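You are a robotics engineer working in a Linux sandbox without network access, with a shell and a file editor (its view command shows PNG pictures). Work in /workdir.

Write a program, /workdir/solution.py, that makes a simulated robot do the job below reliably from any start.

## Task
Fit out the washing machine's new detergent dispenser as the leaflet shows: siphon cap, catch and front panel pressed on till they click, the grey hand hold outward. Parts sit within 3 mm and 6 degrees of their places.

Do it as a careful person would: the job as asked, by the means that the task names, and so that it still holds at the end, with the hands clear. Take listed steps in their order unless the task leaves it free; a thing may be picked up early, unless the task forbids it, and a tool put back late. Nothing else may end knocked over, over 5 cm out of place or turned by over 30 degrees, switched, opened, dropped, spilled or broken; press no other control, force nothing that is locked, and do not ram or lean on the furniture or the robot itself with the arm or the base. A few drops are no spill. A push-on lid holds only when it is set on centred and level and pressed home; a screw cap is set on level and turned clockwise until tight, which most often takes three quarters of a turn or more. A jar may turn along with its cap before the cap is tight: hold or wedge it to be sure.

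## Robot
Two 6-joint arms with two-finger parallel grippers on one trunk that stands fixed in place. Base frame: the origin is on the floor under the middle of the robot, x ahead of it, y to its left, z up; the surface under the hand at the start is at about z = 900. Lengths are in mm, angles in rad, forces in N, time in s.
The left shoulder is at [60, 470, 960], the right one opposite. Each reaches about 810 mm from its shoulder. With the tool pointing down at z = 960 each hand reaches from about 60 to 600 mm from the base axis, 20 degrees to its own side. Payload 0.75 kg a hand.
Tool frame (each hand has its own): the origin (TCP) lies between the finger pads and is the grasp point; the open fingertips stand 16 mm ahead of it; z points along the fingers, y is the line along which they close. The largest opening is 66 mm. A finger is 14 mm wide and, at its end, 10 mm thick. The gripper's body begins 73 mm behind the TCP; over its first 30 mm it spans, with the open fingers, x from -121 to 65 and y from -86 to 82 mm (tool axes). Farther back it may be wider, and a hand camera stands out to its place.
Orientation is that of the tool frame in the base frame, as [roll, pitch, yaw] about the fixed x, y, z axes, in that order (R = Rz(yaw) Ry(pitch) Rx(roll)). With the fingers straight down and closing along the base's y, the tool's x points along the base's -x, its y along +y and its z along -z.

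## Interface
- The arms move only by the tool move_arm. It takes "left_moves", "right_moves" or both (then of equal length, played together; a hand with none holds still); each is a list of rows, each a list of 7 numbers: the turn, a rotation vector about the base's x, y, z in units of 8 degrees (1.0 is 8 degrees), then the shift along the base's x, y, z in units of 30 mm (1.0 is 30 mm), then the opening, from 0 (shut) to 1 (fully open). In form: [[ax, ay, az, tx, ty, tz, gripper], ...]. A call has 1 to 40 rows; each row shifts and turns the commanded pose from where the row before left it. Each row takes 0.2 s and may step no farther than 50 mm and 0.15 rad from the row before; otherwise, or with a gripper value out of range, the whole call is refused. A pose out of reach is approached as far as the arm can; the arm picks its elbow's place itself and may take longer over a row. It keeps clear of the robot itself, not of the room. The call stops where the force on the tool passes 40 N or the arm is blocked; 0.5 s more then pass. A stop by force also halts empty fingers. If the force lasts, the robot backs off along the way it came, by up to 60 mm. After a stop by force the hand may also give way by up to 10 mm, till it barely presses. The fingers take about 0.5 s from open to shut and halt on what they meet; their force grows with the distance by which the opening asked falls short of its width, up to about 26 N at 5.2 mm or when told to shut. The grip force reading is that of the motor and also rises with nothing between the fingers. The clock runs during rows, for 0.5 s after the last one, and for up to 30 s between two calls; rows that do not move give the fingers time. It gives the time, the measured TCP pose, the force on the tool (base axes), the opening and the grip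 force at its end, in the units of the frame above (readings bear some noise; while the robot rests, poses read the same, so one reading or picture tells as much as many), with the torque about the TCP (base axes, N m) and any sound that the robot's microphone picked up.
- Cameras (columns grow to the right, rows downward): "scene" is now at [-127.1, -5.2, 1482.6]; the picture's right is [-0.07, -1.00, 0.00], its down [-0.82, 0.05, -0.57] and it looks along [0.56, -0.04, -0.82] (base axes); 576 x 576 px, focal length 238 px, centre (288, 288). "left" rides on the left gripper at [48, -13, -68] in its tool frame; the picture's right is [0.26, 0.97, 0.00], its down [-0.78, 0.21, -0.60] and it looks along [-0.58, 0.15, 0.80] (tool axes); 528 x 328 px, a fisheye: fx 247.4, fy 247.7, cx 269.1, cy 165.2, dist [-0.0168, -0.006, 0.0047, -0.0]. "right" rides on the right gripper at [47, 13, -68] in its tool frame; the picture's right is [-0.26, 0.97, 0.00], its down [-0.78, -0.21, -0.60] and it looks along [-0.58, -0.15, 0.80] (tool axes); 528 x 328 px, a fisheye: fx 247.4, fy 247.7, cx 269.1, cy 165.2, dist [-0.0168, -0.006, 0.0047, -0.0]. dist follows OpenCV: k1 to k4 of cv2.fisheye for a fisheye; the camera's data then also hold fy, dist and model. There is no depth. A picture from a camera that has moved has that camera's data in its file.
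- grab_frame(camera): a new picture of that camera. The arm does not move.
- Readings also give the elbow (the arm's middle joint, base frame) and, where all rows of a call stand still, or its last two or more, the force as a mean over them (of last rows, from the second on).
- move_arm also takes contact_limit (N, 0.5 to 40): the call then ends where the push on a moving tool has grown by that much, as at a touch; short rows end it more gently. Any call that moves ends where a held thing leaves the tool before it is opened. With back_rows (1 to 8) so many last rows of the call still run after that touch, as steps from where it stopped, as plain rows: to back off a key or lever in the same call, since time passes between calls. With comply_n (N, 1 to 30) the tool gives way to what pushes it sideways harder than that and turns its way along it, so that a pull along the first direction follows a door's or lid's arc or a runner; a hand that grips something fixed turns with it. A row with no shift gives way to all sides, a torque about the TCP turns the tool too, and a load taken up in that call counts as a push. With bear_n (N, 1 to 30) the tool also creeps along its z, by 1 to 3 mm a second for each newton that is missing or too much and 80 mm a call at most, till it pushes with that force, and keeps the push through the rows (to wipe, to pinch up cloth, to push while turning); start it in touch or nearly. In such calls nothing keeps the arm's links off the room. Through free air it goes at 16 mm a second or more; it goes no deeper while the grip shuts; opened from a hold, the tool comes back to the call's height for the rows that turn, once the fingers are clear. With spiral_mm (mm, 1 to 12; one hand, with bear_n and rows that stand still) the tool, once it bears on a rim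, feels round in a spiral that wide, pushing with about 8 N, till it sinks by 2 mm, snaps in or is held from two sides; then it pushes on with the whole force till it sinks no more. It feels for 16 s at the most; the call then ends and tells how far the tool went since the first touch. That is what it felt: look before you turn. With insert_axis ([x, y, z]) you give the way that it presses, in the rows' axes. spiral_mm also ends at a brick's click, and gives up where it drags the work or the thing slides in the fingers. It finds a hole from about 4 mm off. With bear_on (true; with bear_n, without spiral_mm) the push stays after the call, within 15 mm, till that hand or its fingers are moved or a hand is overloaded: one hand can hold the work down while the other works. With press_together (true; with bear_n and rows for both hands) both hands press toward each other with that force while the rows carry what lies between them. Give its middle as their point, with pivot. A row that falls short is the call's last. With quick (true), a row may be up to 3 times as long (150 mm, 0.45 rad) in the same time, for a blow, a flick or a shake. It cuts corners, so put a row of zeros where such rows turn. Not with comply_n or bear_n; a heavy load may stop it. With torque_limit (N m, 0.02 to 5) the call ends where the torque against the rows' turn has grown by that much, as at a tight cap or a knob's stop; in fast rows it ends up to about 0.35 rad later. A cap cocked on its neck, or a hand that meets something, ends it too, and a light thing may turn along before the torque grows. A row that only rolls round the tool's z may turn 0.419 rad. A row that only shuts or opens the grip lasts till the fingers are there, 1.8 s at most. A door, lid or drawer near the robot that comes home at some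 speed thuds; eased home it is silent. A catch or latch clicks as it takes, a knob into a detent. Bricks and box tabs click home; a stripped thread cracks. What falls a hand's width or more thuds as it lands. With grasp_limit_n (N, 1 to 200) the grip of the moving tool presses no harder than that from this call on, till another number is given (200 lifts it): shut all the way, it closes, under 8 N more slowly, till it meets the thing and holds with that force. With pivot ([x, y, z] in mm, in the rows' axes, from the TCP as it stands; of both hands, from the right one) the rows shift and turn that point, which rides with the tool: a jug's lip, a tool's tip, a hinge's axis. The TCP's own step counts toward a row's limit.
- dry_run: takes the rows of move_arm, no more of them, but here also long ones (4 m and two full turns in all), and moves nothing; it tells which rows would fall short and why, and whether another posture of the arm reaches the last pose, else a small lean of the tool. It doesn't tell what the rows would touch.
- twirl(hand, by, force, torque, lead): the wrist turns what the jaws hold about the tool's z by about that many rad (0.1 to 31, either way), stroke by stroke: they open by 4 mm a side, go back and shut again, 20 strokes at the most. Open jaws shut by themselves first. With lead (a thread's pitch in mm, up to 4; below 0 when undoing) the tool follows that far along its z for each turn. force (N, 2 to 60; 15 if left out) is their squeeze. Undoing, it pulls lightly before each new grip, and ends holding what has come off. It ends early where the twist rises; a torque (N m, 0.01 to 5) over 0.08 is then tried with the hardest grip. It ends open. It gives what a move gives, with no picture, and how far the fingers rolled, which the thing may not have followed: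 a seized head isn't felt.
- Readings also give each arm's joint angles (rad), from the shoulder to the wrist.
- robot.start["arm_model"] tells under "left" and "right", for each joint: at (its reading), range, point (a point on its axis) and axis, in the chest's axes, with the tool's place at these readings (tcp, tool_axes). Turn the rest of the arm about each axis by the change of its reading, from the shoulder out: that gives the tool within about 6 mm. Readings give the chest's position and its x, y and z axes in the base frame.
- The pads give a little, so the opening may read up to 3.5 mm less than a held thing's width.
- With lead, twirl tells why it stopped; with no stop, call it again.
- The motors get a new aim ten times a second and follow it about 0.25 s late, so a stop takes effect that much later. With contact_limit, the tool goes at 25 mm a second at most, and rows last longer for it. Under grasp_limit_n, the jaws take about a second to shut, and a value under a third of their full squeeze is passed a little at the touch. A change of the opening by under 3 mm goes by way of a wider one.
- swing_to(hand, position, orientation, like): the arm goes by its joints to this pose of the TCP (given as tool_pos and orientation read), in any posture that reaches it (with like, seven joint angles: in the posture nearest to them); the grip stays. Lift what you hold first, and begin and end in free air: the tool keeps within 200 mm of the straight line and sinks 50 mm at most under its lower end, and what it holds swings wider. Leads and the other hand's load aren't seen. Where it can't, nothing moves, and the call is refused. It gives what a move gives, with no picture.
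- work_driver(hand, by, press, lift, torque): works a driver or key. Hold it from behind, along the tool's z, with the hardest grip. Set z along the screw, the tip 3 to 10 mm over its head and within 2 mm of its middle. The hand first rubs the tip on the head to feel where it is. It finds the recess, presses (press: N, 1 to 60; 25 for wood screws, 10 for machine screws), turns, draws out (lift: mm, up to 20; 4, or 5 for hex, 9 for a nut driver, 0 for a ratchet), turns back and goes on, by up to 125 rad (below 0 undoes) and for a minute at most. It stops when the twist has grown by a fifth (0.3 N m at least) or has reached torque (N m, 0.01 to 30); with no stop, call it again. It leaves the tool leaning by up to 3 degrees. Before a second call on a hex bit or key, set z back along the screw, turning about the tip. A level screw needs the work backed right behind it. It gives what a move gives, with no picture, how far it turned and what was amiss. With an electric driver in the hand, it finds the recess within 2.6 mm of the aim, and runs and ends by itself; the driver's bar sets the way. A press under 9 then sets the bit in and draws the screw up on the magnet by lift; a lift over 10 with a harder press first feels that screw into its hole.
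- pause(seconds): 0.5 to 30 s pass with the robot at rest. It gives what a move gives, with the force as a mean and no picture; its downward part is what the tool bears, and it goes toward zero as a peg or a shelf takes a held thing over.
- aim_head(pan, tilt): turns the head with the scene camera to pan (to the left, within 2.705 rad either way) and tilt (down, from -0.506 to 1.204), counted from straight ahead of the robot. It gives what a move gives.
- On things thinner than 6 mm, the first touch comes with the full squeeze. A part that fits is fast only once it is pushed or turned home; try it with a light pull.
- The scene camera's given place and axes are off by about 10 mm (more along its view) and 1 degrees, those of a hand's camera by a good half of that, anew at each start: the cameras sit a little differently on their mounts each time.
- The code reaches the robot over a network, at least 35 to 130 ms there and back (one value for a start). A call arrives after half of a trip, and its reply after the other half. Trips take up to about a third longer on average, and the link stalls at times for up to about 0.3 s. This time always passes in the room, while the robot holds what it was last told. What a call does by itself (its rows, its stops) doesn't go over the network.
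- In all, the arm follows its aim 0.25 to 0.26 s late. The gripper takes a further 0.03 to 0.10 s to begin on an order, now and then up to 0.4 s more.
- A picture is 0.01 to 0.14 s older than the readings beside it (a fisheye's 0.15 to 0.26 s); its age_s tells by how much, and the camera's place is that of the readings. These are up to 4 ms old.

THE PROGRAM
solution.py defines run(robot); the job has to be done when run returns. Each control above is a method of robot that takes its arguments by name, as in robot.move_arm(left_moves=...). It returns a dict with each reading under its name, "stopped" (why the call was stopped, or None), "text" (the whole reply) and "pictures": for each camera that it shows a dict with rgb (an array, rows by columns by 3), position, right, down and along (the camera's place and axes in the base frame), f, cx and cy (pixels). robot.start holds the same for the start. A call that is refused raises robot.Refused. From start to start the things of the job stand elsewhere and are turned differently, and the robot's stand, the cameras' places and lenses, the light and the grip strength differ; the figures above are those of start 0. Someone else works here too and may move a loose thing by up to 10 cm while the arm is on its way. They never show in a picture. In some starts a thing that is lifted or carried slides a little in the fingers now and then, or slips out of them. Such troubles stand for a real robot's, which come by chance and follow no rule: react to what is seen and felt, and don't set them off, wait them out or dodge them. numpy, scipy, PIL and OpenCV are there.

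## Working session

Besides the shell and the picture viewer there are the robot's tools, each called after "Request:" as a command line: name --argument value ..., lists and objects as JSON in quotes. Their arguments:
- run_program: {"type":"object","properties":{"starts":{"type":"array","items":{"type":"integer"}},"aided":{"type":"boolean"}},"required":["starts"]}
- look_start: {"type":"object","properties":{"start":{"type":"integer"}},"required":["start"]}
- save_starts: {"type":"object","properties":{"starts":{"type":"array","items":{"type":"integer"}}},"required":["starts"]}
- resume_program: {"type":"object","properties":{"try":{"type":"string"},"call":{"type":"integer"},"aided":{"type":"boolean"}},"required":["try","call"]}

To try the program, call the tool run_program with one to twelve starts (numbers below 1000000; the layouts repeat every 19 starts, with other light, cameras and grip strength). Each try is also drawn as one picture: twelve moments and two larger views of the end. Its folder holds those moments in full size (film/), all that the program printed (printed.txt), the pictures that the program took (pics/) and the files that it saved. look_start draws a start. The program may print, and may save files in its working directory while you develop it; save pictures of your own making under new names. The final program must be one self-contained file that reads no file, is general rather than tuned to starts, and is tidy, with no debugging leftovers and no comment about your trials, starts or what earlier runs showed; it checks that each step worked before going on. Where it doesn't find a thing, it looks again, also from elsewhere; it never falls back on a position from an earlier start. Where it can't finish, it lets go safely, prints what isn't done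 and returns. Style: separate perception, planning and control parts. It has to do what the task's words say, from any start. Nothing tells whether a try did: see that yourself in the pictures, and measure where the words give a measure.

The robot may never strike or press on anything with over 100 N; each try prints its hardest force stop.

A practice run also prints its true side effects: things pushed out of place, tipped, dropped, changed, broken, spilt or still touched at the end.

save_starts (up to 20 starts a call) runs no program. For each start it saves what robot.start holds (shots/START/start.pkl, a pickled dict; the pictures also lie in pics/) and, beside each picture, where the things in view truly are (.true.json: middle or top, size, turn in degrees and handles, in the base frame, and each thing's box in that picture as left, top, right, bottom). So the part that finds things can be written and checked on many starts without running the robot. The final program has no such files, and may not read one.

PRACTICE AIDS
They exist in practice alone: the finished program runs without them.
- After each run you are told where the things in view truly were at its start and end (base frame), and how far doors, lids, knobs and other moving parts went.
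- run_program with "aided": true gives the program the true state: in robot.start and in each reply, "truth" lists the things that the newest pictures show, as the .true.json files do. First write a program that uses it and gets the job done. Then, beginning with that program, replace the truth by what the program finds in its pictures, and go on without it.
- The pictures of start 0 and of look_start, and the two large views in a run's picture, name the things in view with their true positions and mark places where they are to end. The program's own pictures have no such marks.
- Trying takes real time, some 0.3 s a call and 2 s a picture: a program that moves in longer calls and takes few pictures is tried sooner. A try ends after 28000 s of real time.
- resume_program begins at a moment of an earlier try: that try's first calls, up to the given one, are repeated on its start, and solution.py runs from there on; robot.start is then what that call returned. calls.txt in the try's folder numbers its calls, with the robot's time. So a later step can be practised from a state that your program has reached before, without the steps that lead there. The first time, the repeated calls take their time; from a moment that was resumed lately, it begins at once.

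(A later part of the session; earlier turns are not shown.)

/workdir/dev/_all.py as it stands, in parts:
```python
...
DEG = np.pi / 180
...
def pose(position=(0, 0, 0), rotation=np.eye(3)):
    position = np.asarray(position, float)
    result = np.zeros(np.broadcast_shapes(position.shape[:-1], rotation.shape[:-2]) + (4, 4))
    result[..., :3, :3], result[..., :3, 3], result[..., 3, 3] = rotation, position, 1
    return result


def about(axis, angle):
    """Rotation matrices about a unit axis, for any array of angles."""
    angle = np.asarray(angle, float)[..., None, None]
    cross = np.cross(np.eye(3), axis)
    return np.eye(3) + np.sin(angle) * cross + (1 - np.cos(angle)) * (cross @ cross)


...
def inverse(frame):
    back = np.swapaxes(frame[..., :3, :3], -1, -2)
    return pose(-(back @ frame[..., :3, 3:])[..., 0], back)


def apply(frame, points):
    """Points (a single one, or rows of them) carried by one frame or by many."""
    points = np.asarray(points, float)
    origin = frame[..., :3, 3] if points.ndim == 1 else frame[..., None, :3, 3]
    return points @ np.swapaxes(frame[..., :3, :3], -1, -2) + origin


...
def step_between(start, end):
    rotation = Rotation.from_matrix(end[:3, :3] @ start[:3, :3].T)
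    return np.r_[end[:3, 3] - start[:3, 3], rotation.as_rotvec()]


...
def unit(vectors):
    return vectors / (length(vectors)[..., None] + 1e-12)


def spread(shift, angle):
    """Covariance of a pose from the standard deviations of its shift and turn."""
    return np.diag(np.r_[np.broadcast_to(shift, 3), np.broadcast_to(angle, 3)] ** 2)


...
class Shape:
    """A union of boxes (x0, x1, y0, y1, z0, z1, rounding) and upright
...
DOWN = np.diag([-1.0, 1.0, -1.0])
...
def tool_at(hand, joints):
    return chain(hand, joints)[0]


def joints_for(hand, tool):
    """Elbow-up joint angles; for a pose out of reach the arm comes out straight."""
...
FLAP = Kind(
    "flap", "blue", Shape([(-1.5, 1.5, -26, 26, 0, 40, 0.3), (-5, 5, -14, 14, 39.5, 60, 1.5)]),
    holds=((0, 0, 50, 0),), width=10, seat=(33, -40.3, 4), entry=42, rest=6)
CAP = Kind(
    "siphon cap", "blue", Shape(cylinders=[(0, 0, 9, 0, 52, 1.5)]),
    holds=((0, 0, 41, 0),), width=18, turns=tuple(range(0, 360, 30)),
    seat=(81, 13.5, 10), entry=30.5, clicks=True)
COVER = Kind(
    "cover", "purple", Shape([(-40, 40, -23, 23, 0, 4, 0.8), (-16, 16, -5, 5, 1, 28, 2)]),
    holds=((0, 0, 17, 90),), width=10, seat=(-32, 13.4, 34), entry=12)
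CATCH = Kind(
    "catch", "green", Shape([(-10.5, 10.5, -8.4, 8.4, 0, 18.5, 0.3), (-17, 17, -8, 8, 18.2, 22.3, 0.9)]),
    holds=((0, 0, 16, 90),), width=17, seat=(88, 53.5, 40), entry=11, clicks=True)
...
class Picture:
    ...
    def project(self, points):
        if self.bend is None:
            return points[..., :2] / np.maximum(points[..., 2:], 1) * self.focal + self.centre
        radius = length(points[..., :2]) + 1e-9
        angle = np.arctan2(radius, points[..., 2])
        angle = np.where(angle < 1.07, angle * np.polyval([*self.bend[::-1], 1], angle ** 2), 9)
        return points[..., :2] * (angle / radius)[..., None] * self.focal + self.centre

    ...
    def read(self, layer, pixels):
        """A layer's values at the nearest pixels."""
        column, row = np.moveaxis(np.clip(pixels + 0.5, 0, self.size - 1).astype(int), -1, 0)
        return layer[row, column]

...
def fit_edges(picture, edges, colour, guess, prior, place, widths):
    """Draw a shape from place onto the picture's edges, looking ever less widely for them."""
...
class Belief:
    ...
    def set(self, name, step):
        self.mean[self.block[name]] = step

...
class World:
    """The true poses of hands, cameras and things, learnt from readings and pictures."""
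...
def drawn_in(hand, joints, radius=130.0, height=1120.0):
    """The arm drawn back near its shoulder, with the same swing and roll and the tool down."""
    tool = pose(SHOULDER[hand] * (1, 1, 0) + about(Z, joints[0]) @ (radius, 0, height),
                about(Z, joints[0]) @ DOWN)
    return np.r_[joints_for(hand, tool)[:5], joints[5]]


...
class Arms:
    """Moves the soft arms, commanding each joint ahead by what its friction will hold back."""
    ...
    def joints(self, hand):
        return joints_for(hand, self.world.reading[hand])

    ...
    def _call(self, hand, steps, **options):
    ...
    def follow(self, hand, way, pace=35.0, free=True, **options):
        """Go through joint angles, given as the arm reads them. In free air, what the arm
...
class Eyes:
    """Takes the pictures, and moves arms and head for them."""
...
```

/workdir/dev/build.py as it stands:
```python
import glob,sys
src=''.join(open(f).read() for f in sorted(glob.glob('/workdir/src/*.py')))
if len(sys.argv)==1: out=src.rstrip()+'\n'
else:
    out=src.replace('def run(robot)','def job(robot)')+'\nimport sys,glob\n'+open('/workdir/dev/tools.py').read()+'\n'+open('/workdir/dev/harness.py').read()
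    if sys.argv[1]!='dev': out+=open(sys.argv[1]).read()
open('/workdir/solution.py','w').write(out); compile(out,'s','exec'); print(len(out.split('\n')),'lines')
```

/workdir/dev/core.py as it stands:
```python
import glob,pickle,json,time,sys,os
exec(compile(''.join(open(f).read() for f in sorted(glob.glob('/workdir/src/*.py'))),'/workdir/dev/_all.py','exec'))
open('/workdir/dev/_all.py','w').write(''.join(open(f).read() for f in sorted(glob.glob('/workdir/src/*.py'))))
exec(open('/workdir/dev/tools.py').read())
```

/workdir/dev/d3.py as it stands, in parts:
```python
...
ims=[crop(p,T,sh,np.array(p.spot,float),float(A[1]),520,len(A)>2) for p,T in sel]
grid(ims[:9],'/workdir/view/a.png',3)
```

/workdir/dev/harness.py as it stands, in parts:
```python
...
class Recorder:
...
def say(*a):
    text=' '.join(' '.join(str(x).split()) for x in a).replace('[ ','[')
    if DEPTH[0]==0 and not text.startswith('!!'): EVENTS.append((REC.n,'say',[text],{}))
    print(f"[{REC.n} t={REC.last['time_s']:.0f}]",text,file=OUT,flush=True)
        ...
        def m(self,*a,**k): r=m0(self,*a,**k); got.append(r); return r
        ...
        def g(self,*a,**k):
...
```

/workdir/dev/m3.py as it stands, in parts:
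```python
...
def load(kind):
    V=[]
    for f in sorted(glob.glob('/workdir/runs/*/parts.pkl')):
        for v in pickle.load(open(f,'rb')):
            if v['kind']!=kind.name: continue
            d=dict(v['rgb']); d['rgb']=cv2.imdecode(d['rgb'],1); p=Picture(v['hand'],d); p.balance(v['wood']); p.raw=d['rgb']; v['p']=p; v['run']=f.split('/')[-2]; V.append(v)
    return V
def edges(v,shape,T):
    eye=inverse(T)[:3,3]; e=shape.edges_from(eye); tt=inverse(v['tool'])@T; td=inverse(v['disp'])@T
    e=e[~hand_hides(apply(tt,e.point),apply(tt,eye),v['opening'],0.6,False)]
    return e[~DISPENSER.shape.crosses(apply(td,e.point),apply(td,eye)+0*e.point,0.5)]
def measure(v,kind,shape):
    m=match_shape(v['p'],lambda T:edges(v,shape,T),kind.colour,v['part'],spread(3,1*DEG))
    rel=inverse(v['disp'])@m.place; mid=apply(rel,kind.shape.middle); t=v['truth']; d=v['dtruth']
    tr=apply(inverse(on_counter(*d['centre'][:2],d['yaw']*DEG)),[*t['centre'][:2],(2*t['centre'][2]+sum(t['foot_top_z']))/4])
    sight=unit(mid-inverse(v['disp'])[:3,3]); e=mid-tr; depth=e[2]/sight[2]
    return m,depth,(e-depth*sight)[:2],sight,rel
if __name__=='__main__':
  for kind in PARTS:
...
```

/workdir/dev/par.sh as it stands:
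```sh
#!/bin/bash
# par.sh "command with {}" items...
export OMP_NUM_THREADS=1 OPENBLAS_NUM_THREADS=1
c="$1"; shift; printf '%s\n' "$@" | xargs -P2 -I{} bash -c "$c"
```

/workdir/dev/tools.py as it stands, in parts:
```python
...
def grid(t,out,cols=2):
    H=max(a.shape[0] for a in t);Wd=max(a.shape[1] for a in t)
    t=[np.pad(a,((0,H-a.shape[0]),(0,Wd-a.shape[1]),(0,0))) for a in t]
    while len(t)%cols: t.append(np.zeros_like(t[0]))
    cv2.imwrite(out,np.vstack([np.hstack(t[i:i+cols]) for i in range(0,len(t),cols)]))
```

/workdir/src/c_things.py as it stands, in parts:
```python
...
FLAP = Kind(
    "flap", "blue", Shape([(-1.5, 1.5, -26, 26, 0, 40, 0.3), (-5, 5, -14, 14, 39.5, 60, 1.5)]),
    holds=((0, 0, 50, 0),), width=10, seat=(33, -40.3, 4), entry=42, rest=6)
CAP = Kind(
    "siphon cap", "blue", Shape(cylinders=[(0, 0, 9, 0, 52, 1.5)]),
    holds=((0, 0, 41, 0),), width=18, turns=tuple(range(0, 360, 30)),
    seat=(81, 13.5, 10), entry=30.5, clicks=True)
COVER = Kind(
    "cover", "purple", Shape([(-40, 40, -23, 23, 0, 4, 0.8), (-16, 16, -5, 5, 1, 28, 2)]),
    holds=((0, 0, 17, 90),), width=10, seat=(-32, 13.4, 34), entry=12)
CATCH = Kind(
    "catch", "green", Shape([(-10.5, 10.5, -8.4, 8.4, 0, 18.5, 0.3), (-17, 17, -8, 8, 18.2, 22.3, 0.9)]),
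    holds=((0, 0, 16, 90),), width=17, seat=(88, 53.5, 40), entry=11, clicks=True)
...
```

```bash
cd /workdir && cat > dev/f3.py <<'E'
exec(open('/workdir/dev/core.py').read())
run,hand,a,b=sys.argv[1],sys.argv[2],int(sys.argv[3]),int(sys.argv[4])
L=pickle.load(open(f'/workdir/runs/{run}/log.pkl','rb'))
def rd(r): return pose(r[f'{hand}_tool_pos'],Rotation.from_euler('xyz',r[f'{hand}_orientation']).as_matrix())
np.set_printoptions(precision=2); A=[];B=[];M=[]
for n,(name,k,r) in enumerate(L):
    if f'{hand}_tool_pos' in r:
        T=rd(r); qj=np.array(r[f'{hand}_joint angles'])[[0,1,3,4,5,6]]; q=joints_for(hand,T); Tj=tool_at(hand,qj)
        A.append(np.r_[(q-qj)*1e3,step_between(Tj,T)*[1,1,1,1e3,1e3,1e3]])
        if a<=n<=b: print(n,name,A[-1])
    if name=='grab_frame' and hand in r['pictures']:
        p=r['pictures'][hand]; C=pose(p['position'],Rotation.from_matrix(np.array([p['right'],p['down'],p['along']]).T).as_matrix())
        M.append((inverse(T)@C,inverse(Tj)@C))
        if a<=n<=b: print(n,list(r.keys()),p['position'],p['right'])
A=np.array(A); print(A.mean(0),A.std(0))
for i in (0,1): print(np.std([step_between(M[0][i],m[i])*[1,1,1,1e3,1e3,1e3] for m in M],0))
E
python3 dev/f3.py 014_start0 right 292 301 | sed 's/  */ /g'
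```

```text
292 move_arm [ 0.32 -2.96 3.3 -0.81 -2.26 -0.03 -0.27 -0.13 0.49 -0.07 -1.94 -0.55]
293 move_arm [-0.08 -1.93 0.35 -1.4 1.34 1.27 -0.21 -0.4 0.78 -1.18 -0.38 -0.56]
294 move_arm [ 0.49 -2.13 2.95 0.52 0.11 -0.29 -0.78 0.03 0.24 0.11 0.93 0.75]
295 ['stopped', 'text', 'taken', 'truth', 'pictures'] [ 516.1 -151.8 1052.4] [ 1. 0. -0.09]
296 move_arm [ 1.23 -2.01 1.6 -3.15 0.79 0.33 -0.63 -0.17 0.29 -2.95 -0.89 1.61]
297 move_arm [-0.42 -3.15 2.11 -1.09 -0.52 2.43 -0.12 -0.53 0.93 -0.56 -0.8 -2.71]
298 move_arm [-0.52 -1.78 0.78 -1.27 1.83 2.06 -0.26 -0.64 0.56 -1.5 0.98 -1.45]
299 move_arm [ 0.85 -0.95 1.82 -0.04 0.68 1.21 -0.74 0.17 -0.09 -0.72 1.87 0.06]
300 move_arm [-0.68 -0.39 -0.5 -0.79 1.86 1.83 -0.01 -0.54 0.26 -1.17 1.18 -1.53]
301 ['stopped', 'text', 'taken', 'truth', 'pictures'] [ 517.7 -150.8 1080.3] [ 1. 0.01 -0.07]
[-0.09 -1.98 1.75 0.21 -0.01 0.71 -0.36 -0.24 0.39 0.38 0.07 -0.76] [0.73 0.84 1.28 1.17 1.34 1.16 0.27 0.29 0.37 1.16 1.15 1.02]
[0.62 0.43 0.28 0.68 0.88 0.64]
[0.45 0.3 0.38 0.8 0.99 0.9 ]
```

```bash
cd /workdir && cat > dev/job7.py <<'E'
def job(robot):
    world=World(robot.start); arms=Arms(robot,world); eyes=Eyes(robot,world,arms); rng=np.random.default_rng(1)
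    hand='right'
    j=arms.joints(hand); arms.follow(hand,[drawn_in(hand,j)])
    q0=joints_for(hand,pose((480,-200,1040),about(Z,0.5)@about(Y,-0.2)@DOWN)); arms.follow(hand,[q0]); arms.follow(hand,[q0]); sag=arms.sag[hand].copy()
    def qj(): return np.array(arms.reply[f'{hand}_joint angles'])[[0,1,3,4,5,6]]
    def send(aims,tag,rest=1):
        tools=[arms.command[hand]]+[tool_at(hand,a) for a in aims]; a=qj(); c=joints_for(hand,arms.command[hand]); p=world.reading[hand]
        arms._call(hand,[step_between(a,b) for a,b in zip(tools,tools[1:])]+[np.zeros(6)]*rest)
        say(tag,'dc',np.round((aims[-1]-c)*1e3),'dq',np.round((qj()-a)*1e3),'lead',np.round((aims[-1]-qj())*1e3),'dx',step_between(p,world.reading[hand])[:3])
    c=q0+sag; send([c],'centre')
    for i in range(3): send([c],'still')
    e=np.eye(6)
    for i in range(10): send(np.linspace(joints_for(hand,arms.command[hand]),c+e[1]*0.028*(-1)**i,5)[1:],'q1')
    send([c],'centre')
    for k in (3,4,0,2):
        for d in (2,4,6,8,10,12,10,8,6,4,2,0): send([c+e[k]*d*1e-3*(2 if k==2 else 1)],f'q{k}')
E
python3 dev/build.py dev/job7.py
```

```text
2059 lines
```

Request:
run_program --starts '[0]'

```text
start 0: the program ran to its end; ended at 75 s after 66 calls; force stops 0; side effects: none; picture: runs/015_start0/film.png
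truly, at the start (base frame, mm): white detergent dispenser middle [466.0, 134.0, 925.0], turned -81.0 degrees; blue liquid flap middle [387.0, -419.0, 936.0], turned -62.0 degrees; purple softener cover middle [465.0, -284.0, 914.0], turned -147.0 degrees; blue siphon cap middle [472.0, -160.0, 926.0], turned -77.0 degrees; green release catch middle [366.0, -334.0, 911.0], turned -116.0 degrees; dispenser front panel middle [343.0, -120.0, 934.0], turned -158.0 degrees; leaflet middle [405.0, 531.0, 1033.0], turned -89.0 degrees; spare mop pad middle [615.0, 547.0, 905.0]; flap stand middle [387.0, -420.0, 911.0], turned -62.0 degrees; oven mode dial middle [249.0, -360.0, 798.0], turned to 0.0 degrees (shut 0.0, open 270.0); floor spray bottle trigger middle [632.0, 197.0, 1114.0], turned to -0.0 degrees (shut 0.0, open 20.0); floor spray bottle head middle [639.0, 167.0, 1036.0], turned -78.0 degrees; floor spray bottle middle [640.0, 160.0, 1003.0], turned -78.0 degrees; sponge middle [630.0, -370.0, 916.0]
truly, at the end (base frame, mm): white detergent dispenser middle [466.0, 134.0, 925.0], turned -81.0 degrees; blue liquid flap middle [387.0, -419.0, 936.0], turned -62.0 degrees; purple softener cover middle [465.0, -284.0, 914.0], turned -147.0 degrees; blue siphon cap middle [472.0, -160.0, 926.0], turned -77.0 degrees; green release catch middle [366.0, -334.0, 911.0], turned -116.0 degrees; dispenser front panel middle [343.0, -120.0, 934.0], turned -158.0 degrees; leaflet middle [405.0, 531.0, 1033.0], turned -89.0 degrees; sponge middle [630.0, -370.0, 916.0]; microfibre cloth middle [700.0, -130.0, 906.0]; flap stand middle [387.0, -420.0, 911.0], turned -62.0 degrees; spare mop pad middle [615.0, 547.0, 905.0]; top drawer middle [506.0, 35.0, 772.0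], slid to 0.0 (shut 0.0, open 475.0); floor spray bottle trigger middle [632.0, 197.0, 1114.0], turned to -0.0 degrees (shut 0.0, open 20.0); oven mode dial middle [249.0, -360.0, 798.0], turned to 0.0 degrees (shut 0.0, open 270.0); floor spray bottle head middle [639.0, 167.0, 1036.0], turned -78.0 degrees; floor spray bottle middle [640.0, 160.0, 1003.0], turned -78.0 degrees
truly, parts that move: oven mode dial turns from 0 (shut) to 270 (open) degrees: 0 at the start, 0 to 0 on the way, 0 at the end; floor spray bottle trigger turns from 0 (shut) to 20 (open) degrees: -0 at the start, -0 to -0 on the way, -0 at the end; top drawer slides from 0 (shut) to 475 (open) mm: 0 at the start, 0 to 0 on the way, 0 at the end
cpu 0
```

```bash
cd /workdir && cut -d' ' -f3- runs/015_start0/log.txt | sed 's/\. / /g; s/\.\]/]/g; s/-0 /0 /g'
```

```text
centre dc [-3 16 1 1 2 -7] dq [0 0 -2 0 0 -9] lead [4 -15 -17 -12 9 10] dx [0.1 -0.1 0.3]
still dc [0 0 0 0 0 0] dq [0 0 0 0 0 0] lead [4 -15 -17 -12 9 10] dx [0.1 -0.1 0.2]
still dc [0 0 0 0 0 0] dq [0 0 2 0 0 0] lead [4 -15 -19 -12 9 10] dx [-0.3 -0.2 0 ]
still dc [0 0 0 0 0 0] dq [0 -2 0 2 2 0] lead [4 -13 -19 -14 7 10] dx [-0.3 -0.3 0.1]
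q1 dc [0 28 0 0 0 0] dq [0 7 -4 0 4 0] lead [4 8 -15 -14 3 10] dx [0.4 0.1 -2.4]
q1 dc [0 -56 0 0 0 0] dq [0 -10 -17 0 8 0] lead [4 -38 2 -14 -5 10] dx [0.2 0.5 10.7]
q1 dc [0 56 0 0 0 -0] dq [0 12 3 -2 -7 0] lead [4 6 -1 -12 2 10] dx [1.9 1 -6.9]
q1 dc [0 -56 0 0 0 -0] dq [0 -18 0 -2 4 0] lead [4 -32 -1 -10 -2 10] dx [-1.8 -1.4 8.2]
q1 dc [0 56 0 0 0 -0] dq [1 14 9 2 -9 0] lead [3 10 -10 -12 7 10] dx [1 1.3 -9.1]
q1 dc [0 -56 0 0 0 -0] dq [0 -10 -5 -2 11 0] lead [3 -36 -5 -10 -4 10] dx [-1.9 -1.4 5.8]
q1 dc [0 56 0 0 0 -0] dq [0 14 0 2 -2 0] lead [3 6 -5 -12 -2 10] dx [1.3 0.9 -6.8]
q1 dc [0 -56 0 0 0 -0] dq [0 -12 0 0 0 0] lead [3 -38 -5 -12 -2 10] dx [-0.8 -0.2 7.2]
q1 dc [0 56 0 0 0 -0] dq [-1 12 0 0 -4 -1] lead [4 6 -5 -12 2 11] dx [1.9 0.2 -6.6]
q1 dc [0 -56 0 0 0 -0] dq [0 -21 0 -2 0 1] lead [4 -29 -5 -10 2 10] dx [-1.5 -1.4 10.4]
centre dc [0 28 0 0 0 -0] dq [0 -2 2 0 2 -1] lead [4 1 -7 -10 0 11] dx [-0.8 -0.3 0 ]
q3 dc [0 0 0 2 0 -0] dq [0 0 0 0 2 0] lead [4 1 -7 -8 -2 11] dx [0 0 0]
q3 dc [0 0 0 2 0 -0] dq [0 0 0 0 0 0] lead [4 1 -7 -6 -2 11] dx [0 0.1 0.1]
q3 dc [0 0 0 2 0 -0] dq [0 2 -2 7 0 0] lead [4 -1 -5 -11 -2 11] dx [-0.8 1.4 0.2]
q3 dc [0 0 0 2 0 -0] dq [0 0 0 0 0 0] lead [4 -1 -5 -9 -2 11] dx [0.1 0 0 ]
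q3 dc [0 0 0 2 0 -0] dq [0 0 0 0 0 0] lead [4 -1 -5 -7 -2 11] dx [0.1 0 0.2]
q3 dc [0 0 0 2 0 -0] dq [0 0 -2 0 0 0] lead [4 -1 -3 -5 -2 11] dx [0 0.1 0 ]
q3 dc [0 0 0 -2 0 -0] dq [0 0 0 0 0 0] lead [4 -1 -3 -7 -2 11] dx [0 0.1 0 ]
q3 dc [0 0 0 -2 0 -0] dq [0 0 0 0 2 0] lead [4 -1 -3 -9 -4 11] dx [0 0 0.1]
q3 dc [0 0 0 -2 0 -0] dq [0 0 0 2 0 0] lead [4 -1 -3 -13 -4 11] dx [0.1 0 0.1]
q3 dc [0 0 0 -2 0 -0] dq [0 0 0 0 0 0] lead [4 -1 -3 -15 -4 11] dx [0 0 -0.1]
q3 dc [0 0 0 -2 0 -0] dq [0 0 -2 -2 0 0] lead [4 -1 -1 -15 -4 11] dx [0.5 -0.6 -0.1]
q3 dc [0 0 0 -2 0 -0] dq [0 2 0 -2 0 0] lead [4 -3 -1 -15 -4 11] dx [0.1 -0.1 -0.1]
q4 dc [0 0 0 0 2 -0] dq [0 0 0 0 0 0] lead [4 -3 -1 -15 -2 11] dx [0 0 -0.1]
q4 dc [0 0 0 0 2 -0] dq [0 0 4 0 -4 0] lead [4 -3 -5 -15 4 11] dx [-0.1 0 -1 ]
q4 dc [0 0 0 0 2 -0] dq [-2 0 5 0 -2 0] lead [6 -3 -10 -15 8 11] dx [-0.3 -0.3 -1.8]
q4 dc [0 0 0 0 2 -0] dq [0 0 0 -1 0 0] lead [6 -3 -10 -14 10 11] dx [0.1 -0.2 -0.2]
q4 dc [0 0 0 0 2 -0] dq [0 0 2 0 7 0] lead [6 -3 -12 -14 5 11] dx [-1.2 -1 -0.2]
q4 dc [0 0 0 0 2 -0] dq [0 0 -2 0 0 0] lead [6 -3 -10 -14 7 11] dx [0 0 0.1]
q4 dc [0 0 0 0 -2 -0] dq [0 0 0 0 0 0] lead [6 -3 -10 -14 5 11] dx [0.1 0 0.1]
q4 dc [0 0 0 0 -2 -0] dq [0 0 -3 0 6 0] lead [6 -3 -7 -14 -3 11] dx [0.2 -0.1 1.2]
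q4 dc [0 0 0 0 -2 -0] dq [0 0 -2 0 0 0] lead [6 -3 -5 -14 -5 11] dx [0.1 0.1 0.2]
q4 dc [0 0 0 0 -2 -0] dq [0 0 0 1 -2 0] lead [6 -3 -5 -15 -5 11] dx [0.1 0.4 0.1]
q4 dc [0 0 0 0 -2 -0] dq [0 0 0 0 -9 0] lead [6 -3 -5 -15 2 11] dx [1.5 0.8 0.3]
q4 dc [0 0 0 0 -2 -0] dq [0 0 0 -1 0 0] lead [6 -3 -5 -14 0 11] dx [0.1 -0.3 -0.1]
q0 dc [2 0 0 0 0 -0] dq [0 0 0 0 0 0] lead [8 -3 -5 -14 0 11] dx [0 0.1 0 ]
q0 dc [2 0 0 0 0 -0] dq [5 1 0 -2 0 3] lead [5 -4 -5 -12 0 8] dx [-1 1.3 0 ]
q0 dc [2 0 0 0 0 -0] dq [2 0 -2 0 0 4] lead [5 -4 -3 -12 0 4] dx [-0.6 1.2 -0.1]
q0 dc [2 0 0 0 0 -0] dq [0 0 0 0 0 0] lead [7 -4 -3 -12 0 4] dx [0 0.1 -0.1]
q0 dc [2 0 0 0 0 -0] dq [3 0 0 -2 0 0] lead [6 -4 -3 -10 0 4] dx [-0.6 0.8 0.2]
q0 dc [2 0 0 0 0 -0] dq [2 0 0 -2 0 0] lead [6 -4 -3 -8 0 4] dx [-0.4 0.9 -0.1]
q0 dc [-2 0 0 0 0 -0] dq [0 0 0 0 0 0] lead [4 -4 -3 -8 0 4] dx [0 0 0]
q0 dc [-2 0 0 0 0 -0] dq [-2 0 0 4 0 0] lead [4 -4 -3 -12 0 4] dx [0.4 -0.3 -0.2]
q0 dc [-2 0 0 0 0 -0] dq [-1 0 2 0 -2 -2] lead [3 -4 -5 -12 2 6] dx [0.4 -0.4 0.2]
q0 dc [-2 0 0 0 0 -0] dq [0 0 0 0 -1 0] lead [1 -4 -5 -12 3 6] dx [0.1 0 -0.4]
q0 dc [-2 0 0 0 0 -0] dq [-4 0 2 0 0 -5] lead [3 -4 -7 -12 3 11] dx [0.8 -1.5 -0.5]
q0 dc [-2 0 0 0 0 -0] dq [0 0 0 -4 1 3] lead [1 -4 -7 -8 2 8] dx [0.3 -1.2 -0.1]
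q2 dc [0 0 4 0 0 -0] dq [-2 0 0 0 0 0] lead [3 -4 -3 -8 2 8] dx [0.7 -0.5 0.1]
q2 dc [0 0 4 0 0 -0] dq [0 0 0 0 0 0] lead [3 -4 1 -8 2 8] dx [-0.1 -0.1 -0.2]
q2 dc [0 0 4 0 0 -0] dq [0 0 3 0 0 0] lead [3 -4 2 -8 2 8] dx [-0.7 -0.5 -1.4]
q2 dc [0 0 4 0 0 -0] dq [0 0 4 0 0 0] lead [3 -4 2 -8 2 8] dx [-0.5 -0.1 -1.2]
q2 dc [0 0 4 0 0 -0] dq [-1 0 5 2 0 0] lead [4 -4 1 -10 2 8] dx [-0.7 -0.6 -1.5]
q2 dc [0 0 4 0 0 -0] dq [0 0 2 0 0 0] lead [4 -4 3 -10 2 8] dx [-0.3 -0.3 -0.9]
q2 dc [0 0 -4 0 0 -0] dq [0 0 0 0 4 0] lead [4 -4 -1 -10 -2 8] dx [-0.5 -0.5 -0.2]
q2 dc [0 0 -4 0 0 -0] dq [0 0 0 0 0 0] lead [4 -4 -5 -10 -2 8] dx [-0.1 0.3 0.1]
q2 dc [0 0 -4 0 0 -0] dq [0 0 -4 2 2 0] lead [4 -4 -5 -12 -4 8] dx [0.5 0.4 1.3]
q2 dc [0 0 -4 0 0 -0] dq [0 2 -2 0 -7 0] lead [4 -6 -7 -12 3 8] dx [0.9 0.8 0.2]
q2 dc [0 0 -4 0 0 -0] dq [0 -2 -1 0 1 0] lead [4 -4 -10 -12 2 8] dx [0 -0.3 1.1]
q2 dc [0 0 -4 0 0 -0] dq [0 2 -2 -2 2 0] lead [4 -6 -12 -10 0 8] dx [0.2 0.1 0.2]
```

```bash
cd /workdir && ls runs/*/parts.pkl; python3 - <<'E'
import json,glob
seen={}
for f in glob.glob('/workdir/shots/*/pics/*.true.json'):
    for t in json.load(open(f))['things']:
        if any(k in t['name'] for k in ('dispenser','flap','cover','cap','catch')): seen.setdefault(t['name'],set()).add(str(t.get('size')))
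for k,v in seen.items(): print(k,v)
E
time python3 dev/m3.py
```

```text
runs/010_start1/parts.pkl
runs/012_start1/parts.pkl
runs/014_start0/parts.pkl
runs/014_start1/parts.pkl
white detergent dispenser {'[236.0, 140.0, 51.0]'}
blue liquid flap {'[10.0, 52.0, 60.0]'}
purple softener cover {'[80.0, 46.0, 28.0]'}
blue siphon cap {'[19.0, 19.0, 52.0]'}
green release catch {'[34.0, 17.0, 22.0]'}
dispenser front panel {'[26.0, 160.0, 68.0]'}
flap stand {'[44.0, 70.0, 22.0]'}
flap 010_start1 True 5 q,depth,side,sight,sd [ 0.84  2.12 -0.07  0.19 30.42  0.91] sd [0.13 0.25 0.32]
flap 010_start1 False 1 q,depth,side,sight,sd [ 0.88  2.11  0.12  0.62 23.48  1.56] sd [0. 0. 0.]
flap 012_start1 True 8 q,depth,side,sight,sd [ 0.72  2.31  0.45  0.47 30.82  0.89] sd [0.41 0.44 0.32]
flap 012_start1 False 1 q,depth,side,sight,sd [ 0.85  0.63  0.86 -0.96 24.23  1.57] sd [0. 0. 0.]
flap 014_start0 True 4 q,depth,side,sight,sd [ 0.81  1.72 -0.2   0.3  36.83  0.84] sd [0.17 0.36 0.23]
flap 014_start0 False 1 q,depth,side,sight,sd [ 0.85  2.57  0.65  0.31 28.85  1.5 ] sd [0. 0. 0.]
flap 014_start1 True 6 q,depth,side,sight,sd [ 0.73  1.97 -0.04 -0.09 30.38  0.86] sd [0.32 0.34 0.31]
flap 014_start1 False 1 q,depth,side,sight,sd [ 0.82  1.32  0.4   0.31 24.36  1.55] sd [0. 0. 0.]
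sipho 010_start1 True 1 q,depth,side,sight,sd [ 0.58 -1.48  0.85  0.65 34.17  0.97] sd [0. 0. 0.]
sipho 012_start1 True 5 q,depth,side,sight,sd [ 0.55 -2.97  0.35  0.01 31.74  0.98] sd [0.56 0.17 0.44]
sipho 012_start1 False 1 q,depth,side,sight,sd [ 0.66 -3.65 -0.31 -1.14 25.15  1.33] sd [0. 0. 0.]
sipho 014_start0 True 24 q,depth,side,sight,sd [ 0.81 -2.37 -0.16 -0.48 38.56  0.8 ] sd [0.65 0.37 0.47]
sipho 014_start0 False 1 q,depth,side,sight,sd [ 0.73 -4.96  0.81 -0.46 34.63  1.24] sd [0. 0. 0.]
sipho 014_start1 True 5 q,depth,side,sight,sd [ 0.57 -3.27 -0.22  0.85 31.36  1.02] sd [0.4  0.19 0.84]
sipho 014_start1 False 1 q,depth,side,sight,sd [ 0.7  -4.21  0.2  -0.29 24.97  1.36] sd [0. 0. 0.]
cover 014_start0 True 8 q,depth,side,sight,sd [ 0.85 -2.26 -1.23  0.55 53.15  0.42] sd [1.29 0.52 0.33]
cover 014_start0 False 1 q,depth,side,sight,sd [ 0.69  1.04  0.38 -0.55 41.53  0.79] sd [0. 0. 0.]
cover 014_start1 True 9 q,depth,side,sight,sd [ 0.82 -3.54 -1.82 -0.45 46.39  0.41] sd [2.82 1.31 0.68]
cover 014_start1 False 1 q,depth,side,sight,sd [ 0.7  -1.1  -0.2  -0.35 36.22  0.63] sd [0. 0. 0.]
catch 014_start0 True 16 q,depth,side,sight,sd [ 0.66  0.78  0.01 -1.63 10.46  0.73] sd [0.25 0.66 0.65]
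catch 014_start0 False 1 q,depth,side,sight,sd [ 0.84  0.5  -0.4  -0.61  9.14  1.21] sd [0. 0. 0.]
catch 014_start1 True 4 q,depth,side,sight,sd [ 0.71  0.31  0.8  -0.9  35.48  0.83] sd [0.61 0.43 0.37]
catch 014_start1 False 1 q,depth,side,sight,sd [ 0.84  0.4  -0.65 -0.77 26.91  1.42] sd [0. 0. 0.]
front 014_start0 True 8 q,depth,side,sight,sd [ 0.89 -0.45  0.25  0.77  9.23  0.52] sd [0.39 0.3  0.31]
front 014_start0 False 1 q,depth,side,sight,sd [ 0.92 -0.02  0.4   0.52  7.65  0.7 ] sd [0. 0. 0.]
front 014_start1 True 4 q,depth,side,sight,sd [0.82 0.79 0.02 0.04 3.13 0.74] sd [0.12 0.3  0.33]
front 014_start1 False 1 q,depth,side,sight,sd [ 0.92  0.94 -0.3   0.03  2.96  0.41] sd [0. 0. 0.]
real	0m42.532s
user	0m39.550s
sys	0m1.121s
```

```bash
cd /workdir && cat > dev/m4.py <<'E'
exec(open('/workdir/dev/m3.py').read().split("if __name__")[0])
def show(kind,shape,idx,sc=5):
    V=load(kind); t=[]
    for i in idx:
        v=V[i]; m,depth,side,sight,rel=measure(v,kind,shape); e=edges(v,shape,m.place); uv=v['p'].project(apply(m.place,e.point))
        lo=np.maximum(uv.min(0)-12,0).astype(int); hi=(uv.max(0)+12).astype(int); s=min(sc,480/(hi-lo).max())
        im=cv2.resize(np.ascontiguousarray(v['p'].raw[lo[1]:hi[1],lo[0]:hi[0],::-1]),None,fx=s,fy=s,interpolation=cv2.INTER_CUBIC)
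        for u in uv-lo: cv2.circle(im,(int(round((u[0]+.5)*s-.5)),int(round((u[1]+.5)*s-.5))),1,(0,255,255),-1)
        cv2.putText(im,f"{v['run'][:3]}{v['run'][-1]}:{v['n']} {m.quality:.2f} d{depth:.1f}",(4,16),0,.5,(0,0,255),2); t.append(im)
    return t
if __name__=='__main__':
    grid(show(CAP,CAP.shape,[2,8,33])+show(COVER,COVER.shape,[1,10,15])+show(CATCH,CATCH.shape,[2,18])+show(FLAP,FLAP.shape,[16]),'/workdir/view/a.png',3)
E
python3 dev/m4.py
```

```text
(no output)
```

View /workdir/view/a.png

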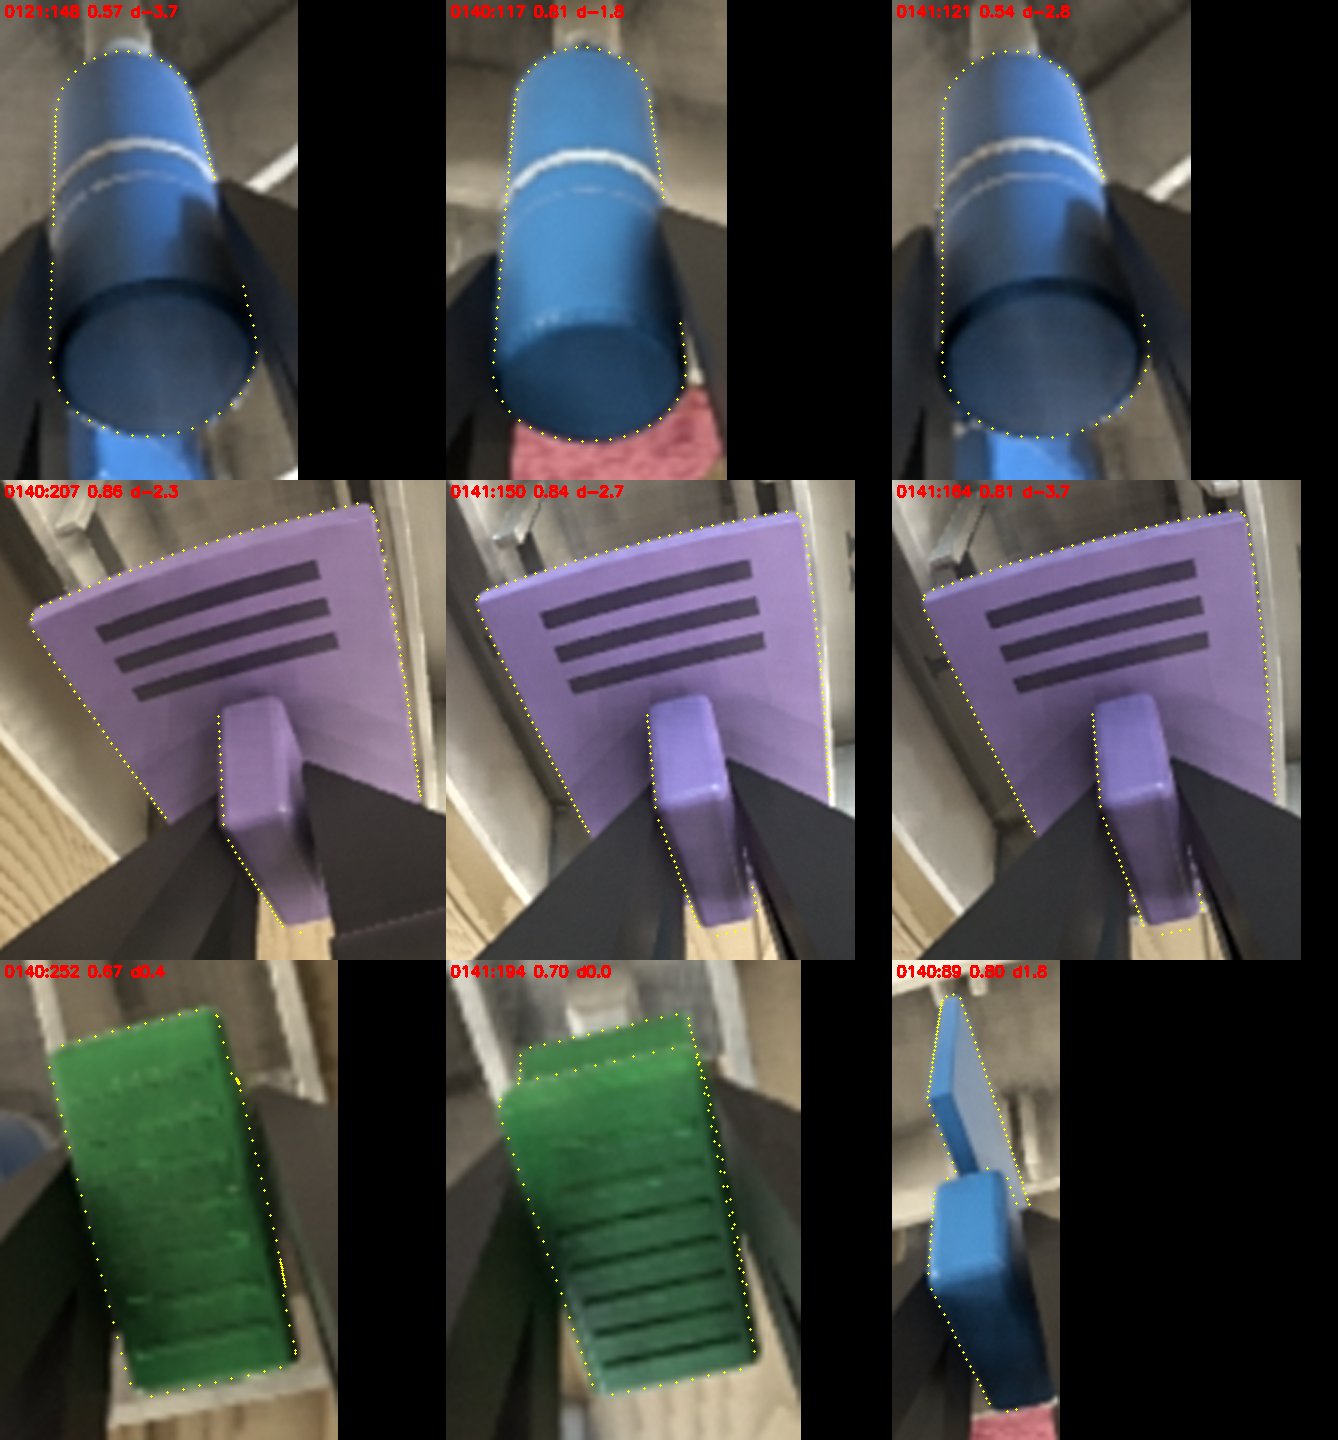

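```bash
cd /workdir && cat > dev/m5.py <<'E'
exec(open('/workdir/dev/m3.py').read().split("if __name__")[0])
M={'flap':(FLAP,dict(t=1.5,w=25.8,h=39.7,ft=5,fw=14,H=59.6,r=1.5),lambda t,w,h,ft,fw,H,r:Shape([(-t,t,-w,w,0,h,0.3),(-ft,ft,-fw,fw,h-.5,H,r)])),
 'cap':(CAP,dict(R=9.25,H=52,r=1.5),lambda R,H,r:Shape(cylinders=[(0,0,R,0,H,r)])),
 'cover':(COVER,dict(l=40,w=23,h=4,pr=0.8,fl=15,ft=5,H=28,r=2),lambda l,w,h,pr,fl,ft,H,r:Shape([(-l,l,-w,w,0,h,pr),(-fl,fl,-ft,ft,1,H,r)])),
 'catch':(CATCH,dict(l=10.5,w=8.4,h=18.3,L=17,W=8,H=22.3,r=0.9),lambda l,w,h,L,W,H,r:Shape([(-l,l,-w,w,0,h+.3,0.3),(-L,L,-W,W,h,H,r)]))}
kind,P,make=M[sys.argv[1]]; FIX={'cover':'lw','cap':'H','flap':'','catch':''}[sys.argv[1]]
V=load(kind); G={}
for v in V: G.setdefault((v['run'],v['held']),[]).append(v)
V=[v for g in G.values() for v in g[::max(1,len(g)//4)][:4]]
for v in V: v['part']=measure(v,kind,make(**P))[0].place
def ev(P,keep=False):
    shape=make(**P); Q=[];D=[]
    for v in V:
        T=v['part']; m=fit_edges(v['p'],edges(v,shape,T),kind.colour,T,spread(6,3*DEG),T,(2,1.2,0.8,0.8))
        rel=inverse(v['disp'])@m.place; mid=apply(rel,shape.middle); t=v['truth']
        sight=unit(mid-inverse(v['disp'])[:3,3]); D.append((mid[2]+900-(2*t['centre'][2]+sum(t['foot_top_z']))/4)/sight[2]); Q.append(m.quality)
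        if keep: v['part']=m.place
    D=np.array(D); return -np.mean(Q)+0.01*np.mean(np.minimum(D**2,4*np.abs(D))),np.mean(Q),D
for step in (0.4,0.25,0.15):
    for k in P:
        if k in FIX: continue
        vals=P[k]+step*np.arange(-2,3)*(0.4 if k in('R','t','ft','W') else 1); c=[ev({**P,k:x})[0] for x in vals]
        a=np.polyfit(vals,c,2); P[k]=float(np.clip(-a[1]/2/a[0],vals[0],vals[-1]) if a[0]>0 else vals[np.argmin(c)])
        ev(P,True)
    print({k:round(x,2) for k,x in P.items()},*ev(P)[1:],flush=True)
E
time dev/par.sh "python3 dev/m5.py {}" flap cap cover catch
```

```text
{'R': 9.46, 'H': 52, 'r': 2.3} 0.7179934137055095 [ 3.23  0.72  0.34  1.33  1.41 -1.23  1.97  0.17  1.08  0.88 -1.35  1.01  1.1   1.59  1.62 -0.42]
{'R': 9.47, 'H': 52, 'r': 2.8} 0.7235010912215767 [ 3.01  0.59 -0.28 -0.12  0.54 -1.48  2.35  0.39  1.15  0.79 -1.72  1.28  1.85  1.53  1.19 -0.52]
{'R': 9.52, 'H': 52, 'r': 3.1} 0.7293335121399706 [ 1.98  0.91  0.46  0.45  0.71 -1.14  2.55  0.69  1.35  0.98 -1.45  1.9   0.33  1.08  1.31 -0.33]
{'t': 1.82, 'w': 25.49, 'h': 40.5, 'ft': 4.95, 'fw': 13.86, 'H': 59.85, 'r': 1.61} 0.7752081640671098 [-0.24  0.15  0.19  0.41  0.02  0.65  0.04  0.53 -0.22 -2.15 -0.04  0.31  0.37  0.08  0.34 -0.56 -0.03 -0.09  0.23 -0.64]
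{'l': 40, 'w': 23, 'h': 4.8, 'pr': 0.0, 'fl': 15.14, 'ft': 4.93, 'H': 27.73, 'r': 1.54} 0.8407751590411172 [-0.35 -0.26 -0.45 -0.7  -0.26 -0.18 -0.31  0.17 -0.85 -1.63]
{'t': 1.66, 'w': 25.88, 'h': 40.41, 'ft': 4.95, 'fw': 13.75, 'H': 59.93, 'r': 1.63} 0.7935167605011221 [ 0.01  0.37  0.47  0.44 -0.44  1.08  0.61  0.61 -0.14 -2.31  0.31  0.55  0.67  0.44  0.17 -0.21  0.16  0.44  0.44 -0.73]
{'l': 40, 'w': 23, 'h': 4.99, 'pr': -0.16, 'fl': 15.27, 'ft': 4.94, 'H': 27.57, 'r': 1.36} 0.8395192370455089 [-0.04  0.08 -0.14 -0.38 -0.07  0.15 -0.02  0.47 -0.52 -1.38]
{'l': 40, 'w': 23, 'h': 4.88, 'pr': -0.18, 'fl': 15.31, 'ft': 4.82, 'H': 27.34, 'r': 1.06} 0.8431881233394634 [-0.04  0.04 -0.09 -0.34  0.06  0.25  0.05  0.57 -0.36 -1.19]
{'t': 1.64, 'w': 25.81, 'h': 40.25, 'ft': 4.93, 'fw': 13.72, 'H': 59.99, 'r': 1.62} 0.7958005272247324 [ 0.04  0.42  0.46  0.47 -0.6   1.08  0.52  0.55 -0.22 -2.3   0.39  0.71  0.72  0.51  0.18 -0.17  0.17  0.47  0.56 -0.67]
{'l': 9.7, 'w': 8.06, 'h': 18.21, 'L': 16.96, 'W': 8.18, 'H': 22.45, 'r': 1.06} 0.7742510990273241 [ 0.48  0.46  0.04  0.35  0.16 -0.32 -1.27 -1.58 -0.7   0.11]
{'l': 9.81, 'w': 8.02, 'h': 17.71, 'L': 16.97, 'W': 8.18, 'H': 22.4, 'r': 1.08} 0.7713114112794011 [ 0.15  0.45  0.08  0.53  0.26 -0.28 -1.22 -1.5  -0.59  0.37]
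{'l': 9.83, 'w': 8.32, 'h': 18.01, 'L': 16.99, 'W': 8.17, 'H': 22.44, 'r': 1.04} 0.7655531377391722 [ 0.67  0.63 -0.53  0.41  0.4  -0.02 -0.96 -1.27 -0.4   0.4 ]
real	1m11.859s
user	1m59.188s
sys	0m2.855s
```

```bash
cd /workdir && python3 - <<'E'
s=open('dev/m5.py').read()
s=s.replace("dict(R=9.25,H=52,r=1.5),lambda R,H,r:Shape(cylinders=[(0,0,R,0,H,r)])","dict(R=9.4,W=9.3,H=52,r=2,b=1),lambda R,W,H,r,b:Shape(cylinders=[(0,0,R,0,30,b),(0,0,W,20,H,r)])")
s=s.replace("l=40,w=23,h=4,pr=0.8,fl=15,ft=5,H=28,r=2","l=40.1,w=23.2,h=4,pr=0.3,fl=15.1,ft=5,H=27.8,r=1.5").replace("'cover':'lw','cap':'H'","'cover':['pr','ft','r'],'cap':''").replace("'ft','W')","'ft','W','w')")
open('dev/m5.py','w').write(s)
E
time dev/par.sh "python3 dev/m5.py {}" cap cover
```

```text
{'l': 40.13, 'w': 23.43, 'h': 4.29, 'pr': 0.3, 'fl': 15.34, 'ft': 5, 'H': 27.57, 'r': 1.5} 0.843007571146084 [ 0.26  0.38  0.22 -0.03  0.12  0.32  0.18  0.69 -0.32 -1.31]
{'R': 9.53, 'W': 9.55, 'H': 51.2, 'r': 2.8, 'b': 1.09} 0.7247804701047194 [ 2.8   0.27 -0.41 -0.09  0.04 -1.09  2.08  0.57  1.03  0.83 -1.32  0.92  0.59  0.89  0.24 -0.21]
{'l': 40.63, 'w': 23.38, 'h': 4.51, 'pr': 0.3, 'fl': 15.14, 'ft': 5, 'H': 27.36, 'r': 1.5} 0.8444383612155593 [ 0.4   0.51  0.33  0.1   0.1   0.55  0.34  0.9  -0.12 -0.98]
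{'l': 40.93, 'w': 23.28, 'h': 4.47, 'pr': 0.3, 'fl': 14.84, 'ft': 5, 'H': 27.16, 'r': 1.5} 0.8451917718896553 [ 0.15  0.22  0.03 -0.21 -0.27  0.3   0.08  0.6  -0.31 -1.2 ]
{'R': 9.47, 'W': 9.72, 'H': 50.7, 'r': 3.3, 'b': 1.59} 0.7400044828248249 [ 0.1  -0.16 -0.33 -0.47 -0.58  0.18  2.63  0.54  1.27  0.83 -0.47  0.51 -0.04  0.23 -0.39  1.09]
{'R': 9.54, 'W': 9.74, 'H': 50.4, 'r': 3.6, 'b': 1.63} 0.7333596489850189 [ 0.2  -0.01 -0.12  0.06  0.01 -0.11  2.1   0.26  1.07  0.48 -0.71  0.55 -0.    0.14  0.2   0.56]
real	0m36.106s
user	0m55.833s
sys	0m2.072s
```

```bash
cd /workdir && python3 - <<'E'
s=open('src/c_things.py').read()
s=s.replace("Shape([(-1.5, 1.5, -26, 26, 0, 40, 0.3), (-5, 5, -14, 14, 39.5, 60, 1.5)])","Shape([(-1.6, 1.6, -25.8, 25.8, 0, 40.2, 0.3), (-4.9, 4.9, -13.7, 13.7, 39.7, 60, 1.6)])")
s=s.replace("Shape(cylinders=[(0, 0, 9, 0, 52, 1.5)])","Shape(cylinders=[(0, 0, 9.44, 0, 30, 1.3), (0, 0, 9.45, 20, 51.3, 2.7)])")
s=s.replace("holds=((0, 0, 41, 0),), width=18,","holds=((0, 0, 41, 0),), width=18.7,")
s=s.replace("Shape([(-40, 40, -23, 23, 0, 4, 0.8), (-16, 16, -5, 5, 1, 28, 2)])","Shape([(-40.2, 40.2, -23.3, 23.3, 0, 4.3, 0.3), (-15.2, 15.2, -5, 5, 1, 27.7, 1.5)])")
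s=s.replace("Shape([(-10.5, 10.5, -8.4, 8.4, 0, 18.5, 0.3), (-17, 17, -8, 8, 18.2, 22.3, 0.9)])","Shape([(-10, 10, -8.3, 8.3, 0, 18.3, 0.3), (-17, 17, -8.2, 8.2, 18, 22.4, 1)])")
open('src/c_things.py','w').write(s)
E
python3 dev/m3.py | grep -v front
```

```text
flap 010_start1 True 5 q,depth,side,sight,sd [ 0.84  0.58 -0.05  0.09 30.37  0.92] sd [0.1  0.25 0.25]
flap 010_start1 False 1 q,depth,side,sight,sd [ 0.88  0.16  0.07  0.46 23.42  1.58] sd [0. 0. 0.]
flap 012_start1 True 8 q,depth,side,sight,sd [ 0.74  0.83  0.42  0.56 30.78  0.91] sd [0.41 0.4  0.28]
flap 012_start1 False 1 q,depth,side,sight,sd [ 0.85 -1.36  0.74 -0.85 24.2   1.54] sd [0. 0. 0.]
flap 014_start0 True 4 q,depth,side,sight,sd [ 0.81  0.8  -0.15  0.19 36.8   0.84] sd [0.13 0.36 0.22]
flap 014_start0 False 1 q,depth,side,sight,sd [ 0.86  0.6   0.55  0.06 28.75  1.53] sd [0. 0. 0.]
flap 014_start1 True 6 q,depth,side,sight,sd [ 0.73  0.55 -0.11  0.   30.34  0.88] sd [0.16 0.34 0.34]
flap 014_start1 False 1 q,depth,side,sight,sd [ 0.82 -0.46  0.4   0.44 24.31  1.56] sd [0. 0. 0.]
sipho 010_start1 True 1 q,depth,side,sight,sd [ 0.63 -1.56  0.37  0.38 34.39  1.01] sd [0. 0. 0.]
sipho 012_start1 True 5 q,depth,side,sight,sd [ 0.61 -2.22 -0.09 -0.51 32.05  1.01] sd [0.27 0.18 0.32]
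sipho 012_start1 False 1 q,depth,side,sight,sd [ 0.71 -2.26 -0.7  -1.51 25.36  1.33] sd [0. 0. 0.]
sipho 014_start0 True 24 q,depth,side,sight,sd [ 0.82 -2.01 -0.47  0.28 38.91  0.82] sd [0.85 0.37 0.48]
sipho 014_start0 False 1 q,depth,side,sight,sd [ 0.74 -3.13  0.47  0.49 35.    1.25] sd [0. 0. 0.]
sipho 014_start1 True 5 q,depth,side,sight,sd [ 0.62 -2.48 -0.65  0.32 31.67  1.04] sd [0.15 0.18 0.84]
sipho 014_start1 False 1 q,depth,side,sight,sd [ 0.72 -2.15 -0.17 -0.74 25.2   1.37] sd [0. 0. 0.]
cover 014_start0 True 8 q,depth,side,sight,sd [ 0.87 -0.31 -0.57  0.53 52.92  0.43] sd [0.43 0.51 0.35]
cover 014_start0 False 1 q,depth,side,sight,sd [ 0.73  0.67 -0.17  0.02 41.78  0.79] sd [0. 0. 0.]
cover 014_start1 True 9 q,depth,side,sight,sd [ 0.85 -1.32 -1.07 -0.22 46.09  0.37] sd [3.42 1.51 0.26]
cover 014_start1 False 1 q,depth,side,sight,sd [ 0.71  0.28  0.   -0.28 36.14  0.81] sd [0. 0. 0.]
catch 014_start0 True 16 q,depth,side,sight,sd [ 0.72  0.72  0.02 -1.4  10.35  0.71] sd [0.23 0.67 0.67]
catch 014_start0 False 1 q,depth,side,sight,sd [ 0.86  0.51 -0.44 -0.45  9.06  1.21] sd [0. 0. 0.]
catch 014_start1 True 4 q,depth,side,sight,sd [ 0.78 -0.22  0.6  -0.84 35.38  0.81] sd [0.48 0.44 0.4 ]
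catch 014_start1 False 1 q,depth,side,sight,sd [ 0.86  1.94 -0.16 -0.62 27.11  1.35] sd [0. 0. 0.]
```

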